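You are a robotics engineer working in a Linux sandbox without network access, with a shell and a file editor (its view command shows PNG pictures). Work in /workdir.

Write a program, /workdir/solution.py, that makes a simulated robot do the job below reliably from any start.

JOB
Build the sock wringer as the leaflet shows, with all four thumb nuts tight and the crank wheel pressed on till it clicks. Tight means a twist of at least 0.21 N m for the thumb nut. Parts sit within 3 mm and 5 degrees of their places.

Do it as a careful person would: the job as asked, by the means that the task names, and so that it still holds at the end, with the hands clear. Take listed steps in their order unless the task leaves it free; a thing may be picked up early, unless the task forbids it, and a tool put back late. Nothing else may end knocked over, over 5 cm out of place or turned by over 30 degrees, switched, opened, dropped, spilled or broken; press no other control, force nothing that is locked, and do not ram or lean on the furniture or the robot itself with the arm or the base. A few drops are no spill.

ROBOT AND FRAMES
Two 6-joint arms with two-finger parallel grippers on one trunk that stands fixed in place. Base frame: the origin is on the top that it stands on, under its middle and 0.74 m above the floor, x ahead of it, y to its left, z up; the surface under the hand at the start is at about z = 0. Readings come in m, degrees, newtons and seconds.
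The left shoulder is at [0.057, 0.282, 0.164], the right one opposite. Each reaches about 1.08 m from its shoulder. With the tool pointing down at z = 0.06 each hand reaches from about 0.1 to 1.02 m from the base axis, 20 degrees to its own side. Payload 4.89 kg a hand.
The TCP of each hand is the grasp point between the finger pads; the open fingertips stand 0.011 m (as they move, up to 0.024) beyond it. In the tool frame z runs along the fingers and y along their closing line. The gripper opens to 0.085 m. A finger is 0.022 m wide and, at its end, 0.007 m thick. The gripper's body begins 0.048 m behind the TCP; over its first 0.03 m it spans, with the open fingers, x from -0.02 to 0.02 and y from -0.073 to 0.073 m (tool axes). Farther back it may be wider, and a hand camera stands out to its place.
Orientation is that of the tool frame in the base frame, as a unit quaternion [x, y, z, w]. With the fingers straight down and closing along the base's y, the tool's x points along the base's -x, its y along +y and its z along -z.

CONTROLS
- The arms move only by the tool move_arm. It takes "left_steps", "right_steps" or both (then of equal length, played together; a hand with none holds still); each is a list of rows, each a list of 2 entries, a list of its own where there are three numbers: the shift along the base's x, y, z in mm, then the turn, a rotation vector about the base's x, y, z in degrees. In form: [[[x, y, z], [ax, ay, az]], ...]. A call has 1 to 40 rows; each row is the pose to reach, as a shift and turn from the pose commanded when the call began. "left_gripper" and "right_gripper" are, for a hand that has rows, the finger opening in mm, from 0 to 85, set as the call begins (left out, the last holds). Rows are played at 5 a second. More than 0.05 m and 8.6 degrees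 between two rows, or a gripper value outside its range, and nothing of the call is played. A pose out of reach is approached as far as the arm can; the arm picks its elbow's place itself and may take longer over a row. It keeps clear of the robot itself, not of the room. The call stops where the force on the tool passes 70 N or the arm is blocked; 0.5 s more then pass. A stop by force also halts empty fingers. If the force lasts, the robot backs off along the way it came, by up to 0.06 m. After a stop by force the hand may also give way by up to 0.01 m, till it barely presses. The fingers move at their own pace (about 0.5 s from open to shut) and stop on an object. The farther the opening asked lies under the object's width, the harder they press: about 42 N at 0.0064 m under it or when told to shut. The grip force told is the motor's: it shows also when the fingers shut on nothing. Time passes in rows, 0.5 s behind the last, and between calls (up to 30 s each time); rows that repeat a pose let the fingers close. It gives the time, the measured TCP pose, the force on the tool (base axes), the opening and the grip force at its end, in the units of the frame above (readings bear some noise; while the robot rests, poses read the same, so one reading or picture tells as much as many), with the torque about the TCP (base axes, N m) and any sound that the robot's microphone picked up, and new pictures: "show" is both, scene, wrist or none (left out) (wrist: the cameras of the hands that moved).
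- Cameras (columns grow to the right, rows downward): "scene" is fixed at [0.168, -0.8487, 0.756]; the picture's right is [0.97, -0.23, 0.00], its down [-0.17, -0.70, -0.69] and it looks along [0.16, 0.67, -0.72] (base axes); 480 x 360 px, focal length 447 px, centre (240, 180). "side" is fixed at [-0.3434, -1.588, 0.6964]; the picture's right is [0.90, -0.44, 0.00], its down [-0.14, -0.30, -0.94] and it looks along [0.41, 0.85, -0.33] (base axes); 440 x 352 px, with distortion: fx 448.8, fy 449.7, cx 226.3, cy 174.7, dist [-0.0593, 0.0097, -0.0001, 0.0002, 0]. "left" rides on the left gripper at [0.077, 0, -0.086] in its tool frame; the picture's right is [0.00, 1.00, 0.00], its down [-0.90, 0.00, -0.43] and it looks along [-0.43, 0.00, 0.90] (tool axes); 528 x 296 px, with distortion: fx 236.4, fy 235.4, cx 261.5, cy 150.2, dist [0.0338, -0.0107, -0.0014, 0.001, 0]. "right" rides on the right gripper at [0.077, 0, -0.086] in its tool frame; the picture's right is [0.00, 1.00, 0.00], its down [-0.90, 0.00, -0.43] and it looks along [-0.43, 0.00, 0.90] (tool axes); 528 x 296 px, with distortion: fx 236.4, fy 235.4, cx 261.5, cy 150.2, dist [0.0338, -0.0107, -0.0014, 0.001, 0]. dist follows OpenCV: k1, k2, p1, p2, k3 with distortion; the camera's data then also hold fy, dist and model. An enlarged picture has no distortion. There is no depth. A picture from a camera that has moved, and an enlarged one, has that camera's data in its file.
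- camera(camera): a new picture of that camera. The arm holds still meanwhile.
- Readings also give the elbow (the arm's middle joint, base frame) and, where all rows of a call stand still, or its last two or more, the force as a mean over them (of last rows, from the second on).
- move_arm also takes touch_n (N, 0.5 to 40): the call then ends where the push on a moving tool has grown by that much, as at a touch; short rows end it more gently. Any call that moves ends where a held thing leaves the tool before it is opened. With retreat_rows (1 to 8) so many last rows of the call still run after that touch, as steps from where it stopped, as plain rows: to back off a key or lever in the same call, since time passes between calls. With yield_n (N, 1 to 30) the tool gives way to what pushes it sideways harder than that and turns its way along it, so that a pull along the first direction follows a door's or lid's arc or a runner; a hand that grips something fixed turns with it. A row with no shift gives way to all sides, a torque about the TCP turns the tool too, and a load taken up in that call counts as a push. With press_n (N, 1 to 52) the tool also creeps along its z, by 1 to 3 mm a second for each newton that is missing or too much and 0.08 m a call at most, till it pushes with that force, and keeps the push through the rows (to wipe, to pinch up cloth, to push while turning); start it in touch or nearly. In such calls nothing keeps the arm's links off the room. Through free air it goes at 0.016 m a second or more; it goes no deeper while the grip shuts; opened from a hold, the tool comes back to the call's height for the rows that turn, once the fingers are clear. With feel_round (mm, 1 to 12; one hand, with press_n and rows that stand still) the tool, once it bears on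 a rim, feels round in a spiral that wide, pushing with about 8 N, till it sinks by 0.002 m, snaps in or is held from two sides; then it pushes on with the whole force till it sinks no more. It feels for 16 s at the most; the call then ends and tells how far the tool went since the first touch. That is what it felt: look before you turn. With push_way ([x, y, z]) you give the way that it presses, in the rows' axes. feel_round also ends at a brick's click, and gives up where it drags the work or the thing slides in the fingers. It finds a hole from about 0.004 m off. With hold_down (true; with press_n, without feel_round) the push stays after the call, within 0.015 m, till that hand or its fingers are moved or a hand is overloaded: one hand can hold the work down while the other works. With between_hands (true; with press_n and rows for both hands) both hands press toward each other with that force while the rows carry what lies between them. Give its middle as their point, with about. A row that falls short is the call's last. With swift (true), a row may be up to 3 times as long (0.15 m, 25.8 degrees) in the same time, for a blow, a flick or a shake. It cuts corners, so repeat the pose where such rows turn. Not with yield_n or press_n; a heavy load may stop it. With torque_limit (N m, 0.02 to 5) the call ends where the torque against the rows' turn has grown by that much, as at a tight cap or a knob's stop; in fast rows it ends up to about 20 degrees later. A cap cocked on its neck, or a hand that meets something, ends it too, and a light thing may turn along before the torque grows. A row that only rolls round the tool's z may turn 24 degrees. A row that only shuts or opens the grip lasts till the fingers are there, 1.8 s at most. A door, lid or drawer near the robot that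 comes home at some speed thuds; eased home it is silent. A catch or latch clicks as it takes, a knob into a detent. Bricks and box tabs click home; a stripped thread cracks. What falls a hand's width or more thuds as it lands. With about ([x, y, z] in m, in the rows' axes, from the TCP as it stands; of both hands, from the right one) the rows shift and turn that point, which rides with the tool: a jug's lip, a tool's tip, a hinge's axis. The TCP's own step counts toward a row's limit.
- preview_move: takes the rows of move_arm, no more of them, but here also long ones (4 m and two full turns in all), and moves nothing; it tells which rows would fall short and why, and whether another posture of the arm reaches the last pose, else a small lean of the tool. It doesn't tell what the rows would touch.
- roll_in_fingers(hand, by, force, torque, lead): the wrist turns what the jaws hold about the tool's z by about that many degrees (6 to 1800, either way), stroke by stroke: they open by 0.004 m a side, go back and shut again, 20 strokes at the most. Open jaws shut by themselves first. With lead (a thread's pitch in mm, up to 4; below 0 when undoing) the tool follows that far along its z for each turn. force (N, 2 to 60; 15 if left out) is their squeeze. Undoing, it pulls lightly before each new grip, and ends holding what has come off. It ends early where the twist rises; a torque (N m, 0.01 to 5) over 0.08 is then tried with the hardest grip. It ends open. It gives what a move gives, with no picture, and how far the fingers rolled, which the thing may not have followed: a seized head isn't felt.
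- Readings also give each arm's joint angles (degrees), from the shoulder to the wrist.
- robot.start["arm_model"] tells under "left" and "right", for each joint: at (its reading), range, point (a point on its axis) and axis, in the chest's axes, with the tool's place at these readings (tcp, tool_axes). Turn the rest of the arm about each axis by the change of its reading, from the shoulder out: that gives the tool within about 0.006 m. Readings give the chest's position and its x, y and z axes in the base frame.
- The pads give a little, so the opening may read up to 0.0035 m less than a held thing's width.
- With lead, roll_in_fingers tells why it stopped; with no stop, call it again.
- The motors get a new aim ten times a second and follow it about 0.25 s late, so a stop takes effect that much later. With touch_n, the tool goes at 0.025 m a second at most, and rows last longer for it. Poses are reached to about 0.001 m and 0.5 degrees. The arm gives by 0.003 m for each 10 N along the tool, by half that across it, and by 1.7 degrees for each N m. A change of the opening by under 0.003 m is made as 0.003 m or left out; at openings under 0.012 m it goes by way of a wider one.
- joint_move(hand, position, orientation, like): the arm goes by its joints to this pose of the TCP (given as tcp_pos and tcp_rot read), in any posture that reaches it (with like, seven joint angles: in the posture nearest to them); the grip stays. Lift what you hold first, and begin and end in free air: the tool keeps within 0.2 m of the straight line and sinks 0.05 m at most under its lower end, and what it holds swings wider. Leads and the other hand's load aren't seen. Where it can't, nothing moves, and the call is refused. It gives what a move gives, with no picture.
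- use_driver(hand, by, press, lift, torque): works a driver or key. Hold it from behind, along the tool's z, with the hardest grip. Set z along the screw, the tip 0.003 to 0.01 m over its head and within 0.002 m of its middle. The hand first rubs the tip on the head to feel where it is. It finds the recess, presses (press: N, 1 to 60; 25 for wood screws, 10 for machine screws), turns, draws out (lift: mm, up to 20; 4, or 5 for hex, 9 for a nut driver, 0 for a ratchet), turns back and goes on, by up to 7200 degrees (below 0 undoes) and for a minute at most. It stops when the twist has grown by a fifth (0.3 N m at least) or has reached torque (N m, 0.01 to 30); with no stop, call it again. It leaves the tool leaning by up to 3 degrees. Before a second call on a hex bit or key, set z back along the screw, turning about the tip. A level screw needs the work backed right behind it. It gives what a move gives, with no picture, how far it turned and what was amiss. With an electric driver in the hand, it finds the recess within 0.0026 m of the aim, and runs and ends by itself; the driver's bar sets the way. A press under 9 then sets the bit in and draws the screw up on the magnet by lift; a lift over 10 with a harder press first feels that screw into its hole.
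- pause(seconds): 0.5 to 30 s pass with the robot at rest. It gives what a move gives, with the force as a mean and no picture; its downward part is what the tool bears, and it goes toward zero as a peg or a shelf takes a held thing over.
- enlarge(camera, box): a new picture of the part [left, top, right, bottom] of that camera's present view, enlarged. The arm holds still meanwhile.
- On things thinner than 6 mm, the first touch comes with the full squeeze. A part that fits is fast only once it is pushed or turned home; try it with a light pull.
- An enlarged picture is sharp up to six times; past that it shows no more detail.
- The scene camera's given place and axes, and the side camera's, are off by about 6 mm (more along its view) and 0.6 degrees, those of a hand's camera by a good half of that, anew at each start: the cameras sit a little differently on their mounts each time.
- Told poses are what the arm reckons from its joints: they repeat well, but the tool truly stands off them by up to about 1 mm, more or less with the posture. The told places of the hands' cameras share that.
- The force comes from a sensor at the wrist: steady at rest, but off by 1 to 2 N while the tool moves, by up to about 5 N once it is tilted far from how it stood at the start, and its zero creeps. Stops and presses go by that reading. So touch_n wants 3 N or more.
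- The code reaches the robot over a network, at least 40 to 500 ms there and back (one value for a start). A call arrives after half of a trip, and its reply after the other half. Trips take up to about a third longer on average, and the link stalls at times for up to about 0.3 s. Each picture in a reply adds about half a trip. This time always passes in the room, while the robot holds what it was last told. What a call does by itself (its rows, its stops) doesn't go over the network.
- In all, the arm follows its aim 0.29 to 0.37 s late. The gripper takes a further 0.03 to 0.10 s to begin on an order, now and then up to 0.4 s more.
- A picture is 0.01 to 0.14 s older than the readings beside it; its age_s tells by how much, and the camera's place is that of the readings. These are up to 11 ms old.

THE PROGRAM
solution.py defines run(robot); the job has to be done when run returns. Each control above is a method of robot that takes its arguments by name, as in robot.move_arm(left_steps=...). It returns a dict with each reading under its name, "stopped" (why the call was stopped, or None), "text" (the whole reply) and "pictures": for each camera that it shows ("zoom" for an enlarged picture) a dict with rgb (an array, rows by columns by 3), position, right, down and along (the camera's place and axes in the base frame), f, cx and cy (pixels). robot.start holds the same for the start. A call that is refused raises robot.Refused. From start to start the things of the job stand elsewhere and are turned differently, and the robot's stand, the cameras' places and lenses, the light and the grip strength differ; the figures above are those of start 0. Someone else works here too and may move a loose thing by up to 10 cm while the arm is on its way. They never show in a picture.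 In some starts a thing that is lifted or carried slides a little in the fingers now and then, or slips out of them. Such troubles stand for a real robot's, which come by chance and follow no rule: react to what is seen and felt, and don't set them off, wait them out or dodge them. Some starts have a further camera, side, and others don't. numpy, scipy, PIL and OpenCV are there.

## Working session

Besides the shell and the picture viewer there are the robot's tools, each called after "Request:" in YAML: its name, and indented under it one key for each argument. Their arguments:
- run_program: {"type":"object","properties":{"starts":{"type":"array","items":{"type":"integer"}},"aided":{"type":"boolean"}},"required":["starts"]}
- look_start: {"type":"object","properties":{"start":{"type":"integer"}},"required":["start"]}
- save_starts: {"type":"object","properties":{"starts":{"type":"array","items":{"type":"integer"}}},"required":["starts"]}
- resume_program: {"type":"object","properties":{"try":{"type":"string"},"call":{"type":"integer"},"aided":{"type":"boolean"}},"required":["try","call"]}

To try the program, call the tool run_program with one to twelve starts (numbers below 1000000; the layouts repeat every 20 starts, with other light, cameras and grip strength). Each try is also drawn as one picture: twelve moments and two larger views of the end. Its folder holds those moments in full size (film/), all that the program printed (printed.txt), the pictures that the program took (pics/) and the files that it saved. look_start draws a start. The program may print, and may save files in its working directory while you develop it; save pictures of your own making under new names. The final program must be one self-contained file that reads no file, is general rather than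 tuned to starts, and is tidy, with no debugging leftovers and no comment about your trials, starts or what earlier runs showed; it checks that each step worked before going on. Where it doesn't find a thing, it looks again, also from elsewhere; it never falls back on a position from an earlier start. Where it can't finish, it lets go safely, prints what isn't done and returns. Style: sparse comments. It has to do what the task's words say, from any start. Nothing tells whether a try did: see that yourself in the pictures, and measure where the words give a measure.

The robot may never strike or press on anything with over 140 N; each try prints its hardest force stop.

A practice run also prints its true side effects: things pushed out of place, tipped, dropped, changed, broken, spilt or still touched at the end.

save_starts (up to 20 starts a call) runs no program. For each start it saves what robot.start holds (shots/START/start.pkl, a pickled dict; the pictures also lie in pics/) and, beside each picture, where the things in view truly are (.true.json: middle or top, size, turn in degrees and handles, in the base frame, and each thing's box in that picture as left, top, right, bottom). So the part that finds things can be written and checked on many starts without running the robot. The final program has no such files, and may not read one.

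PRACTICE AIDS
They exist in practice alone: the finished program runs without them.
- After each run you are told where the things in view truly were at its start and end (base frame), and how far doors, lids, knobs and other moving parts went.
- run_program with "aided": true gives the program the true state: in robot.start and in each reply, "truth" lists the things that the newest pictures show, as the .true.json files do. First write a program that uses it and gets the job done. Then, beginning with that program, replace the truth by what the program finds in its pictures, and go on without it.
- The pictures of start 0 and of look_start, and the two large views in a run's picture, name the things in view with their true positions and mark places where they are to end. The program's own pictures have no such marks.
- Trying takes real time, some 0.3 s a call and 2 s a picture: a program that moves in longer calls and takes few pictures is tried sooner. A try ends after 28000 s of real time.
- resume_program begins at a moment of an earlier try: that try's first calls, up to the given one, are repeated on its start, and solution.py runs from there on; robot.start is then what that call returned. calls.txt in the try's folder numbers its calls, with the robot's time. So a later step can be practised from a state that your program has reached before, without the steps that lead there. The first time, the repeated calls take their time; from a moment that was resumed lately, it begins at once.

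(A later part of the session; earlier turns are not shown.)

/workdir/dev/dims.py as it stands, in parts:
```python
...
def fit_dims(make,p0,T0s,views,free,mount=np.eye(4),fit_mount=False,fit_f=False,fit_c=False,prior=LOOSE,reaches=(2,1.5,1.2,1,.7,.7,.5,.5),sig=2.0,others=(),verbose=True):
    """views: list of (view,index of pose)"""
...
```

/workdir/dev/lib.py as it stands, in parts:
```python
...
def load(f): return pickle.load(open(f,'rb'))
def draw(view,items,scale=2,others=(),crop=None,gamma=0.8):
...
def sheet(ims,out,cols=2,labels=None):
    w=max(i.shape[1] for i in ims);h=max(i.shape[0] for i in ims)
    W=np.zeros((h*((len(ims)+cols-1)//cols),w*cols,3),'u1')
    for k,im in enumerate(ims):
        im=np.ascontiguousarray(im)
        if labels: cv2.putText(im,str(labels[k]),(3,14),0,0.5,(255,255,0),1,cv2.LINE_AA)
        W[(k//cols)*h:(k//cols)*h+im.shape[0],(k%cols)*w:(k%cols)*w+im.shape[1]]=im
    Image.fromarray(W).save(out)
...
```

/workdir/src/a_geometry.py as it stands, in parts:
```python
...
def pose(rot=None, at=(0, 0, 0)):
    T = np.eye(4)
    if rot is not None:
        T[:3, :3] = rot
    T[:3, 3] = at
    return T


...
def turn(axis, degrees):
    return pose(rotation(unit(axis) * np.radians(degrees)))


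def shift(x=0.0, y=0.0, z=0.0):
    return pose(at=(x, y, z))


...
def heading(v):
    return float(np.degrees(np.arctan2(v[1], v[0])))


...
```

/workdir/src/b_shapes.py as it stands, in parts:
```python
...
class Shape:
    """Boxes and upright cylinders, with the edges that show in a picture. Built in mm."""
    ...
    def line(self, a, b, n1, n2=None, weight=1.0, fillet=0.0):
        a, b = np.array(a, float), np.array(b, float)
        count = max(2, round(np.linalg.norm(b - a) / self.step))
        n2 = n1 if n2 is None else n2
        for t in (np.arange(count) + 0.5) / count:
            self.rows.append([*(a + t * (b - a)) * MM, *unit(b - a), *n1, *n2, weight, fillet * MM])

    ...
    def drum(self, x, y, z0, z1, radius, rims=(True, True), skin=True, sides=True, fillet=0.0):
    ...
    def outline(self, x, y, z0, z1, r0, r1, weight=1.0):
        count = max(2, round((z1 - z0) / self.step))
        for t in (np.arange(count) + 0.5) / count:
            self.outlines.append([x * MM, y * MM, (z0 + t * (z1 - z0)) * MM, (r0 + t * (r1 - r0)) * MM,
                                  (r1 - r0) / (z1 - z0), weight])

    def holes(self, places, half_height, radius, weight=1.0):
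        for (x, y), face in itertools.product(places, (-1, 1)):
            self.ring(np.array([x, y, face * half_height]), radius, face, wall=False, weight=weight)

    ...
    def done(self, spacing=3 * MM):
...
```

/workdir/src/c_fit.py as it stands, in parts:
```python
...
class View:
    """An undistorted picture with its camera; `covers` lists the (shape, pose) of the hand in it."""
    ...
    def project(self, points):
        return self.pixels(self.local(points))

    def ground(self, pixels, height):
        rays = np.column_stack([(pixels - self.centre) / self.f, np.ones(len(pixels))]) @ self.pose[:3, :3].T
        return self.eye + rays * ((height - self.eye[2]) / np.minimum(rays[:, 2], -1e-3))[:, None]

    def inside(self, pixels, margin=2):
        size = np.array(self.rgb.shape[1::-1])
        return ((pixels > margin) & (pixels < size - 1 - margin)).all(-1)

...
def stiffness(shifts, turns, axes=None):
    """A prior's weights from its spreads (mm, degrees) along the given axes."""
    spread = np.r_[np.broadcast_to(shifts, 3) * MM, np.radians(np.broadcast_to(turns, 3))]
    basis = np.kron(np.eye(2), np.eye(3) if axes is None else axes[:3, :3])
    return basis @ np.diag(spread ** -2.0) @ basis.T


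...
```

View /workdir/pics/a.png

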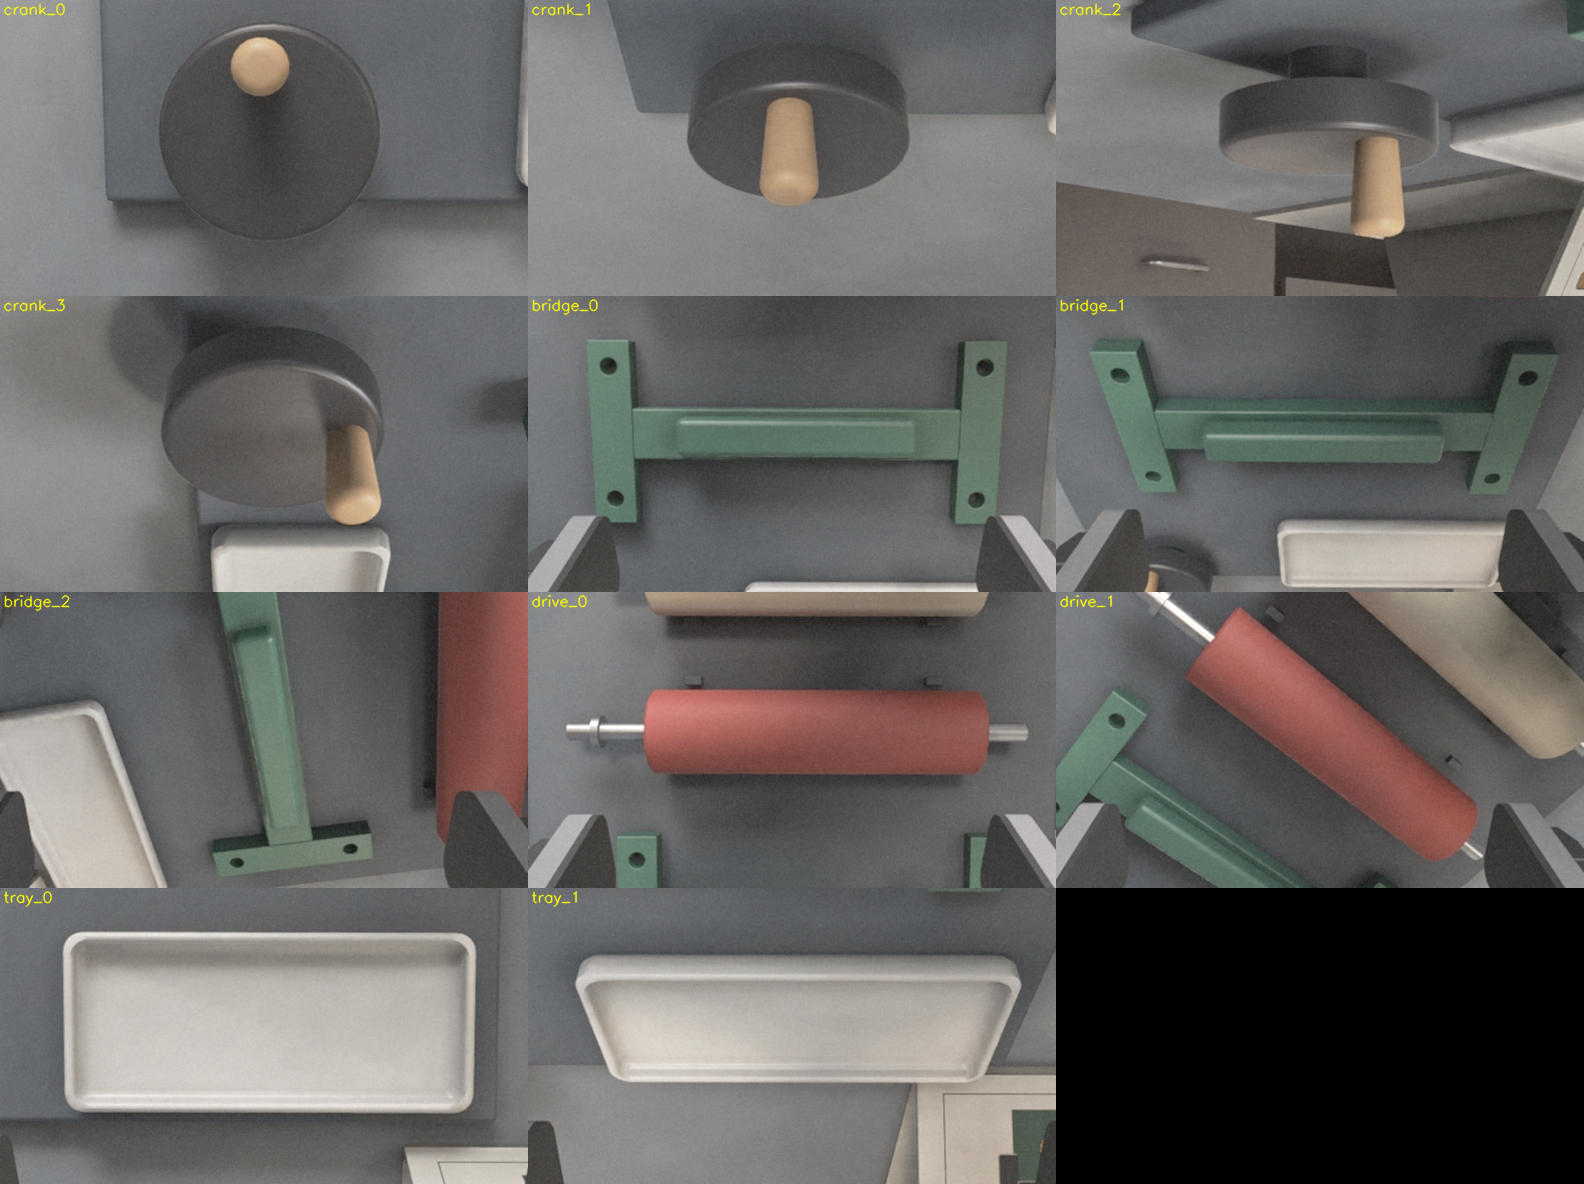

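View /workdir/pics/b.png

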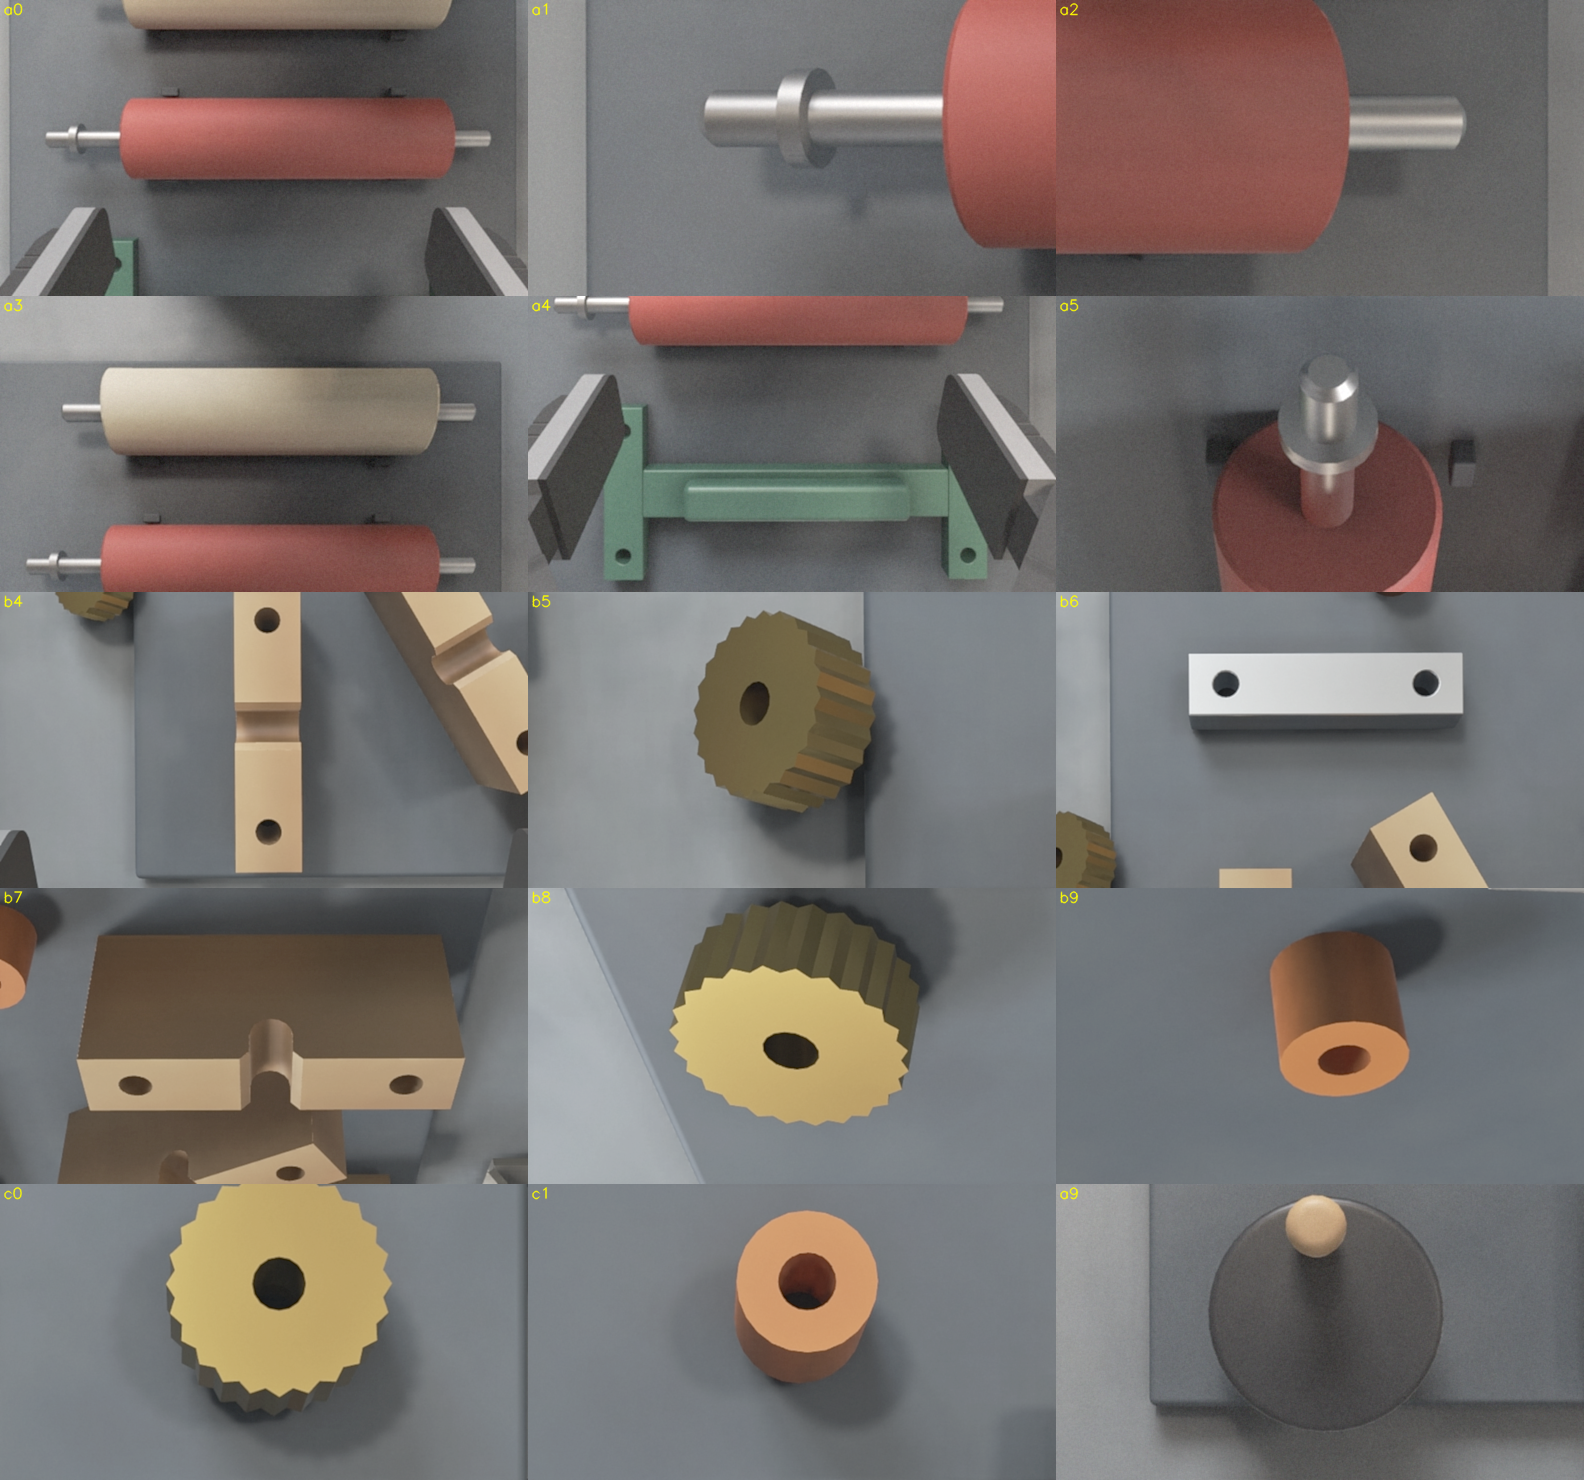

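```bash
cd /workdir; cat > dev/t5.py <<'E'
exec(open('/workdir/dev/lib.py').read());exec(open('/workdir/dev/dims.py').read())
d='runs/009_start0/'
V=lambda n,dd=d: View(load(dd+n+'.pkl'),np.eye(4))
views=[V(f'cal{i}') for i in range(9)]+[V(f'rib{i}') for i in range(3)]
def mk(L,W,z0,z1,r,sx,sy,sr):
    s=Shape(3); s.box((0,0,(z0+z1)/2),(L,W,z1-z0),fillet=r)
    for x,y in itertools.product((-sx,sx),(-sy,sy)):
        s.drum(x,y,z1,139,sr,rims=(False,False),skin=False,sides=False); s.outline(x,y,z1+5,118,sr,sr,0.6)
    return s.done(0.02)
mount,B=load('data/mount0.pkl')
p0=dict(L=220,W=110,z0=2,z1=14,r=2,sx=80,sy=29,sr=2.8)
R=(3,3,2,2,1.5,1.5,1.2,1,1,.7,.7,.7,.5,.5,.5,.5)
FL=stiffness((20,20,0.02),(.01,.01,5))
p,Ts,mount=fit_dims(mk,p0,[B],[(v,0) for v in views],'L W z0 z1 r'.split(),mount,True,prior=FL,reaches=R)
pickle.dump((mount,Ts[0]),open('data/mount0b.pkl','wb'))
ims=[]
def bridge(L,W,w,H,web,webh,hx,hy,hr,hl,hw,hh,hf):
    s=Shape(2)
    for side in (-1,1):
        s.box((side*(L-w)/2,0,0),(w,W,H))
        for face in (-1,1): s.line((-70,side*web/2,face*webh/2),(70,side*web/2,face*webh/2),side*EY,face*EZ)
    s.box((0,0,0),(150,web,webh),edges=False)
    s.box((0,0,5+hh/2-2),(hl,hw,hh+4),fillet=hf)
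    s.holes(list(itertools.product((-hx,hx),(-hy,hy))),H/2,hr)
    return s.done(0.02)
vs=[V(f'bridge_{i}') for i in range(3)]+[V('a4','runs/004_start0/')]
p,Ts,_=fit_dims(bridge,dict(L=178,W=80,w=18,H=10,web=22,webh=10,hx=80,hy=29,hr=3.6,hl=100,hw=16,hh=12,hf=2),[shift(.378,-.425,.013)@turn(EZ,-90)],[(v,0) for v in vs],'L W w H web hx hy hr hl hw hh'.split(),mount,reaches=R)
ims+=[draw(v,[(bridge(**p),Ts[0])],1) for v in vs[:3]]
def crank(R,H,f,hr,hh,kx,k0,k1,kh):
    s=Shape(1.5); s.drum(0,0,-H/2,H/2,R,fillet=f); s.drum(0,0,-H/2-hh,-H/2,hr,rims=(True,False))
    s.drum(kx,0,H/2,H/2+kh,k1,rims=(False,True),skin=False,sides=False,fillet=3); s.outline(kx,0,H/2,H/2+kh-3,k0,k1)
    return s.done(0.02)
vs=[V(f'crank_{i}') for i in range(4)]
p,Ts,_=fit_dims(crank,dict(R=27,H=12,f=1.5,hr=10,hh=14,kx=19,k0=5,k1=6.3,kh=22),[shift(.487,-.515,.028)@turn(EZ,188)],[(v,0) for v in vs],'R H hr hh kx k0 k1 kh'.split(),mount,prior=stiffness(5,(.1,.1,10)),reaches=R)
ims+=[draw(v,[(crank(**p),Ts[0])],1) for v in vs]
def tray(L,W,H,f,wall):
    s=Shape(2); s.box((0,0,0),(L,W,H),edges=False)
    for side,face in itertools.product((-1,1),repeat=2):
        s.line((-57,side*W/2,face*H/2),(57,side*W/2,face*H/2),side*EY,face*EZ,fillet=f)
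        s.line((side*L/2,-21,face*H/2),(side*L/2,21,face*H/2),side*EX,face*EZ,fillet=f)
    return s.done(0.02)
vs=[V(f'tray_{i}') for i in range(2)]
p,Ts,_=fit_dims(tray,dict(L=128,W=56,H=10,f=1,wall=2.5),[shift(.477,-.385,.013)@turn(EZ,-90)],[(v,0) for v in vs],'L W H'.split(),mount,reaches=R)
ims+=[draw(v,[(tray(**p),Ts[0])],1) for v in vs]
def roller(R,h,s0,s1,sr,c0,c1,cr):
    s=Shape(1.5); s.drum(0,0,-h,h,R,fillet=0.5); s.drum(0,0,-s0,s1,sr,fillet=1); s.drum(0,0,c0,c1,cr)
    return s.done(0.02)
vs=[V(f'drive_{i}') for i in range(2)]+[V(n,'runs/004_start0/') for n in ('a0','a1','a2','a5')]
p,Ts,_=fit_dims(roller,dict(R=18,h=69,s0=91,s1=107,sr=4,c0=92,c1=95,cr=7),[shift(.29,-.425,.026)@turn(EX,90)],[(v,0) for v in vs],'R h s0 s1 sr c0 c1 cr'.split(),mount,reaches=R)
ims+=[draw(vs[i],[(roller(**p),Ts[0])],1) for i in (0,3,4)]
sheet(ims,'pics/a.png',3)
E
python dev/t5.py
```

```text
L=221.27(0.15) W=110.47(0.11) z0=2.72(0.19) z1=14.71(0.14) r=3.29(0.33)
mount [-1.62  4.71  1.91] ypr[0.08 0.06 0.16] f 0.00% c [0. 0.]
['[ 340.02 -141.79    0.  ] ypr[-82.83  -0.01  -0.  ]'] medres 0.202 support [0.74 0.58 0.65 0.83 0.56 0.58 0.69 0.66 0.86 0.75 0.72 0.6 ]
L=178.26(0.09) W=80.03(0.09) w=17.82(0.04) H=9.75(0.09) web=22.15(0.05) hx=80.26(0.05) hy=29.05(0.05) hr=3.58(0.03) hl=99.59(0.20) hw=16.61(0.09) hh=11.43(0.10)
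['[ 378.11 -425.45   12.44] ypr[-90.02   0.06  -0.22]'] medres 0.138 support [0.7  0.73 0.81 0.61]
R=26.80(0.03) H=12.47(0.09) hr=9.75(0.12) hh=12.60(0.11) kx=17.87(0.09) k0=4.52(1.09) k1=6.33(0.05) kh=22.33(0.11)
['[ 486.81 -515.48   26.38] ypr[-173.15    0.      0.  ]'] medres 0.113 support [0.89 0.77 0.71 0.69]
L=128.19(0.10) W=56.26(0.06) H=9.82(0.14)
['[ 477.05 -385.5    13.1 ] ypr[-89.99  -0.05  -1.8 ]'] medres 0.028 support [0.98 0.94]
R=18.07(0.02) h=68.77(0.04) s0=91.57(0.12) s1=106.48(0.13) sr=3.21(0.03) c0=91.46(0.05) c1=94.61(0.07) cr=6.92(0.04)
['[ 290.43 -425.5    25.85] ypr[ 0.   -0.   89.73]'] medres 0.102 support [0.82 0.79 0.84 0.62 0.8  0.63]
```

View /workdir/pics/a.png

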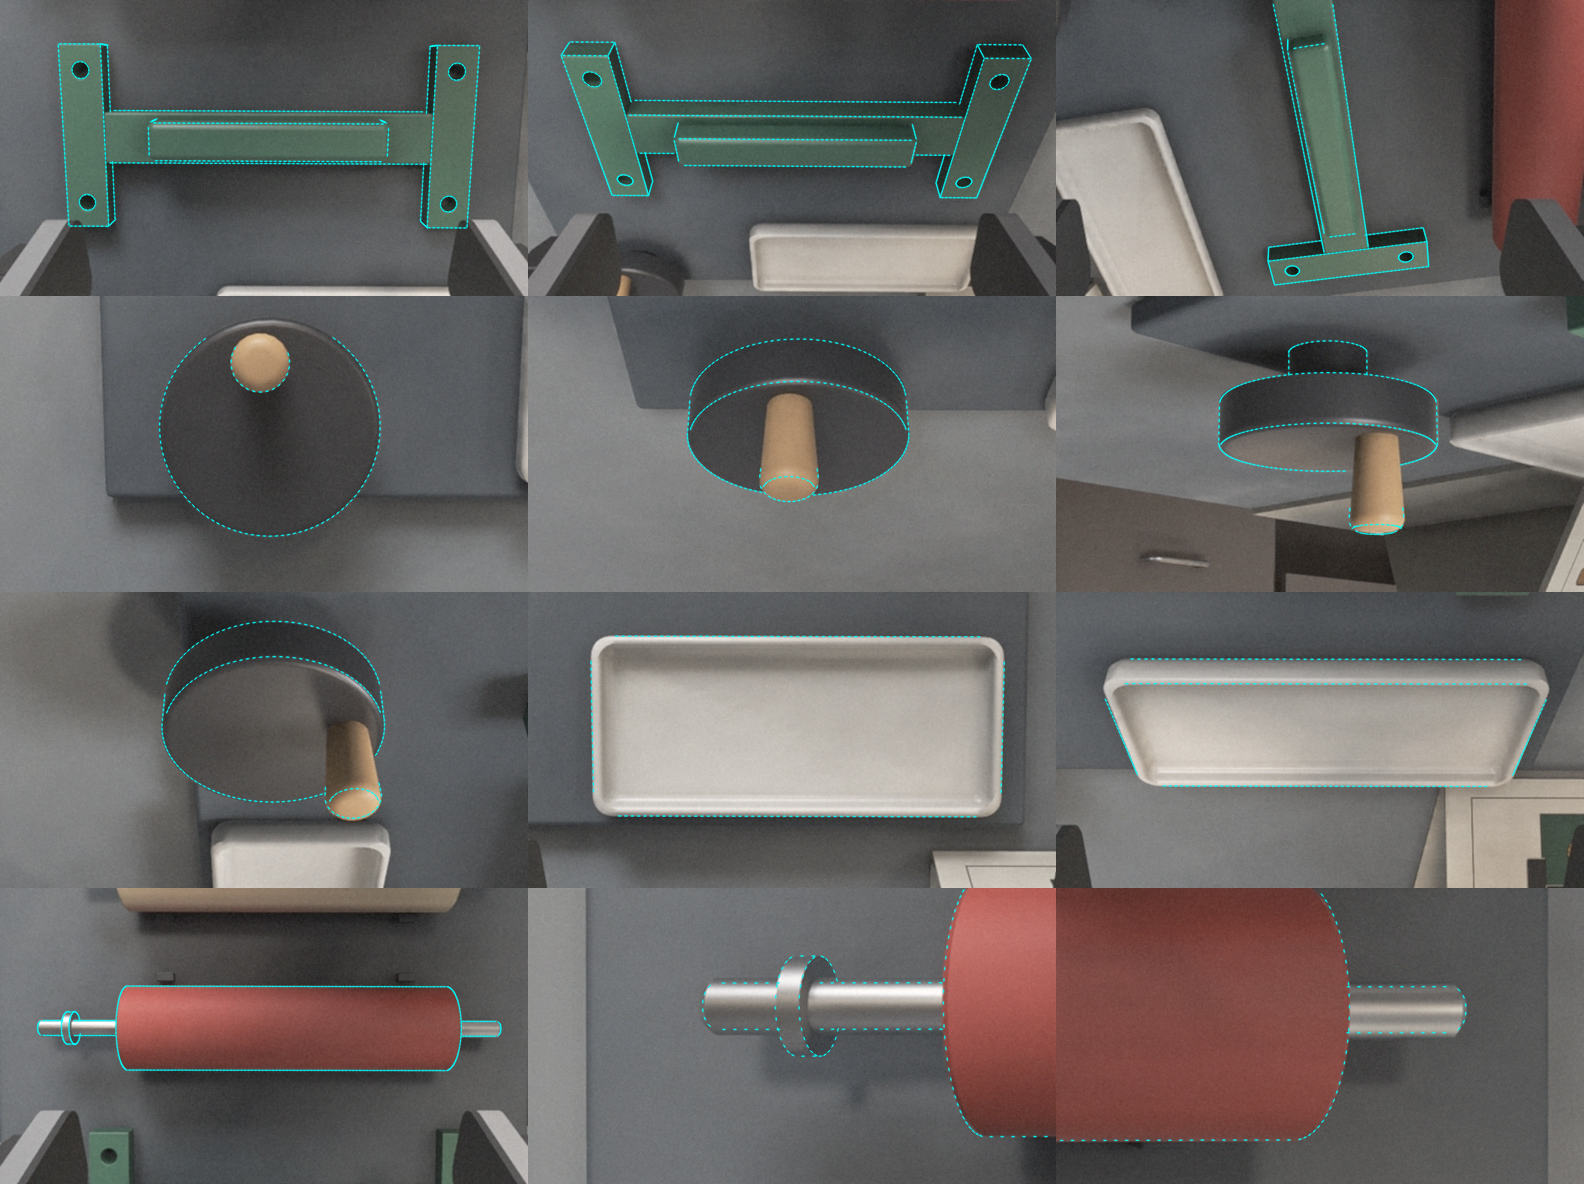

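```bash
cd /workdir; cat > dev/t6.py <<'E'
exec(open('/workdir/dev/lib.py').read());exec(open('/workdir/dev/dims.py').read())
V=lambda n: View(load('runs/004_start0/'+n+'.pkl'),np.eye(4))
R=(5,4,3,3,2,2,1.5,1.5,1.2,1,1,.7,.7,.7,.5,.5,.5,.5)
tr=load('shots/0/start.pkl')
import json
for t in load('data/survey0.pkl')['views'][0]['truth']: print(t['name'],t['centre'],t['yaw'],t['tilt'])
def block(nr,nd,ch,cd,hr,hy):
    s=Shape(1); top=18.5
    s.box((0,0,-6),(80,18,25),edges=False)
    for side in (-1,1):
        s.box((side*23.3,0,0),(33.4,18,37),edges=False)
        for face in (-1,1):
            y,out=face*9,face*EY
            s.line((side*ch,y,top),(side*40,y,top),out,EZ)
            s.line((side*40,y,-top),(side*40,y,top),out,side*EX)
            s.line((side*40,-9,face*top),(side*40,9,face*top),face*EZ,side*EX)
            s.line((0,y,-top),(side*40,y,-top),out,-EZ)
            s.line((side*nr,y,top-nd),(side*nr,y,top-cd),out)
            s.line((side*ch,y,top),(side*nr,y,top-cd),out)
            for a,b in ((0,30),(30,60),(60,90)):
                s.line(*[(side*nr*np.sin(t),y,top-nd-nr*np.cos(t)) for t in np.radians([a,b])],out)
        s.line((side*ch,-9,top),(side*ch,9,top),EZ,weight=0.5)
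    s.holes([(-hy,0),(hy,0)],top,hr)
    return s.done(0.02)
ims=[]
for n in ('b4','b7'):
    v=V(n); best=None
    c=v.ground(np.array([[264.,148]]),0.027)[0]
    for yaw in range(0,180,6):
      for dx,dy in itertools.product((-.005,0,.005),repeat=2):
        F=fit(SHAPES['block'],shift(*c)@shift(dx,dy)@turn(EZ,yaw),[v],reaches=(5,3,2,1))
        if best is None or F.support>best.support: best=F
    p,Ts,_=fit_dims(block,dict(nr=4.4,nd=7.5,ch=6.5,cd=2.5,hr=3.6,hy=29),[best.pose],[(v,0)],'nr nd ch cd hr hy'.split(),reaches=R[4:])
    ims.append(draw(v,[(block(**p),Ts[0])],1.5))
def bush(R,H,b):
    s=Shape(0.7); s.drum(0,0,-H/2,H/2,R); s.holes([(0,0)],H/2,b); return s.done(0.02)
for n,p0,z in (('b8',dict(R=13.6,H=15,b=3.3),.0155),('b9',dict(R=9,H=16,b=3.6),.016),('c1',dict(R=9,H=16,b=3.6),.016)):
    v=V(n); c=v.ground(np.array([[270.,125]]),z)[0]
    p,Ts,_=fit_dims(bush,p0,[shift(*c)],[(v,0)],'H b'.split(),reaches=R,prior=stiffness(5,.3))
    ims.append(draw(v,[(bush(**p),Ts[0])],1.5))
def plate(hr,hy,H):
    s=Shape(1); s.box((0,0,0),(80,18,H)); s.holes([(-hy,0),(hy,0)],H/2,hr); return s.done(0.02)
v=V('b6'); c=v.ground(np.array([[270.,98]]),.013)[0]
p,Ts,_=fit_dims(plate,dict(hr=3.6,hy=29,H=10),[shift(*c)@turn(EZ,heading(v.pose[:3,0]))],[(v,0)],'hr hy H'.split(),reaches=R,prior=stiffness(5,(.3,.3,5)))
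ims.append(draw(v,[(plate(**p),Ts[0])],1.5))
sheet(ims,'pics/a.png',2)
E
python dev/t6.py
```

```text
wringer base [0.34, -0.141, 0.069] -83.0 0
bearing block [0.411, 0.268, 0.027] 64.0 0
rubber spring [0.31, 0.208, 0.016] 0.0 0
bearing block [0.445, 0.182, 0.027] -90.0 0
rubber spring [0.305, 0.116, 0.016] 79.0 0
bearing block [0.425, 0.131, 0.027] 120.0 0
rubber spring [0.382, 0.192, 0.016] 9.0 0
bearing block [0.445, 0.074, 0.027] -90.0 0
rubber spring [0.48, 0.279, 0.016] -107.0 0
keeper plate [0.332, 0.282, 0.013] -2.0 11
keeper plate [0.345, 0.095, 0.013] 0.0 0
lower roller [0.222, -0.425, 0.026] 180.0 90
drive roller [0.29, -0.433, 0.026] 180.0 90
top bridge [0.378, -0.425, 0.019] -90.0 0
drip tray [0.477, -0.385, 0.013] -90.0 0
thumb nut [0.223, 0.245, 0.016] -90.0 0
nr=4.40(2.00) nd=7.50(2.00) ch=6.55(0.08) cd=2.50(2.00) hr=3.47(0.04) hy=28.82(0.09)
['[440.81  74.08  29.86] ypr[ 0.22  0.98 -3.98]'] medres 0.067 support [0.94]
nr=4.67(0.08) nd=6.36(0.17) ch=6.55(0.06) cd=2.02(0.29) hr=3.49(0.05) hy=28.95(0.06)
['[446.03 186.08  25.7 ] ypr[-179.82   -0.19    0.23]'] medres 0.038 support [0.91]
H=12.37(0.12) b=3.18(0.08)
['[225.45 251.99  19.15] ypr[-0.   -0.02  0.43]'] medres 0.087 support [0.48]
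H=16.26(0.09) b=3.65(0.04)
['[311.8  208.6   12.52] ypr[0.   0.17 0.02]'] medres 0.015 support [0.94]
H=16.18(0.37) b=3.66(0.03)
['[305.07 209.11  14.36] ypr[-0.    0.06 -0.16]'] medres 0.016 support [0.92]
hr=3.60(2.00) hy=29.00(2.00) H=-0.11(0.09)
['[339.76  95.99  18.17] ypr[89.98 -0.16 -0.76]'] medres 0.046 support [0.97]
```

View /workdir/pics/a.png

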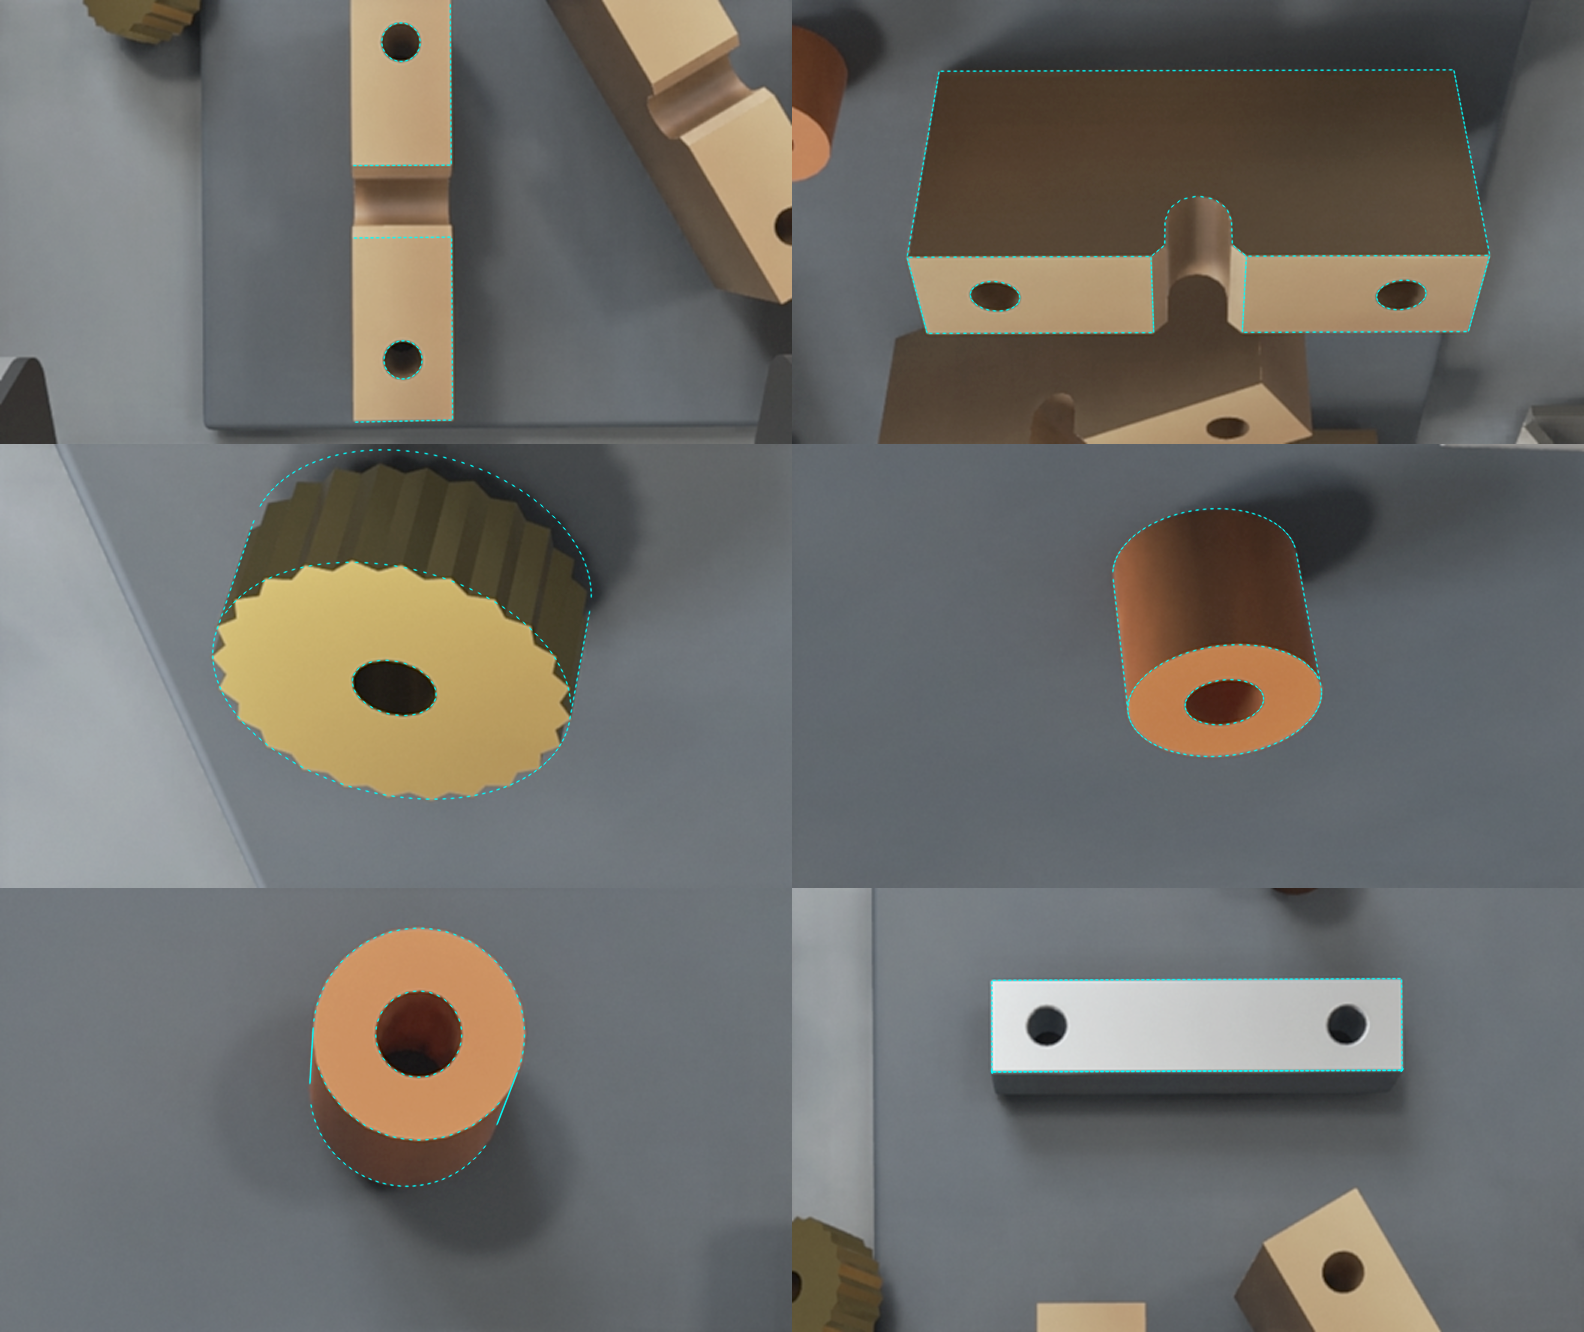

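```bash
cd /workdir; cat > dev/t7.py <<'E'
exec(open('/workdir/dev/lib.py').read())
ims=[];lab=[]
for s in range(20):
    S=load(f'data/survey{s}.pkl'); nuts={}
    for z in S['views']:
        for t in z['truth'] or []:
            if t['name']=='thumb nut': nuts[tuple(t['centre'])]=t
    for t in S['start'].get('truth',[]) or []:
        if t['name']=='thumb nut': nuts[tuple(t['centre'])]=t
    print(s,[(t['centre'],t['tilt']) for t in nuts.values()])
    for c,t in nuts.items():
        if t['tilt']<3: continue
        for z in S['views']:
            v=View(z,np.eye(4)); px=v.project(np.array(c))
            if v.inside(px,35):
                im=cv2.getRectSubPix(v.rgb,(70,70),tuple(map(float,px))); ims.append(cv2.resize((255*(im/255.)**.7).astype('u1'),None,fx=2.5,fy=2.5,interpolation=cv2.INTER_CUBIC)); lab.append('%d %d'%(s,t['tilt']))
sheet(ims[:27],'pics/a.png',9,lab)
E
python dev/t7.py
```

```text
0 [([0.223, 0.245, 0.016], 0)]
1 [([0.05, 0.129, 0.008], 0)]
2 [([0.228, 0.356, 0.016], 0)]
3 [([0.223, 0.245, 0.016], 0)]
4 [([0.187, 0.355, 0.011], 36)]
5 [([0.049, 0.215, 0.008], 0)]
6 [([0.125, 0.284, 0.008], 0)]
7 [([0.234, 0.232, 0.016], 0)]
8 [([0.241, 0.287, 0.016], 0)]
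9 [([0.189, 0.379, 0.012], 44)]
10 [([0.226, 0.279, 0.016], 0)]
11 [([0.161, 0.275, 0.008], 0)]
12 [([0.223, 0.395, 0.016], 0)]
13 [([0.155, 0.265, 0.008], 0)]
14 [([0.236, 0.366, 0.016], 0)]
15 [([0.064, 0.25, 0.008], 0)]
16 [([0.223, 0.245, 0.016], 0)]
17 [([0.223, 0.245, 0.016], 0)]
18 [([0.223, 0.245, 0.016], 0)]
19 [([0.171, 0.371, 0.008], 0)]Traceback (most recent call last):
  File "/workdir/dev/t7.py", line 17, in <module>
    sheet(ims[:27],'pics/a.png',9,lab)
    ~~~~~^^^^^^^^^^^^^^^^^^^^^^^^^^^^^
  File "<string>", line 18, in sheet
ValueError: max() iterable argument is empty
```

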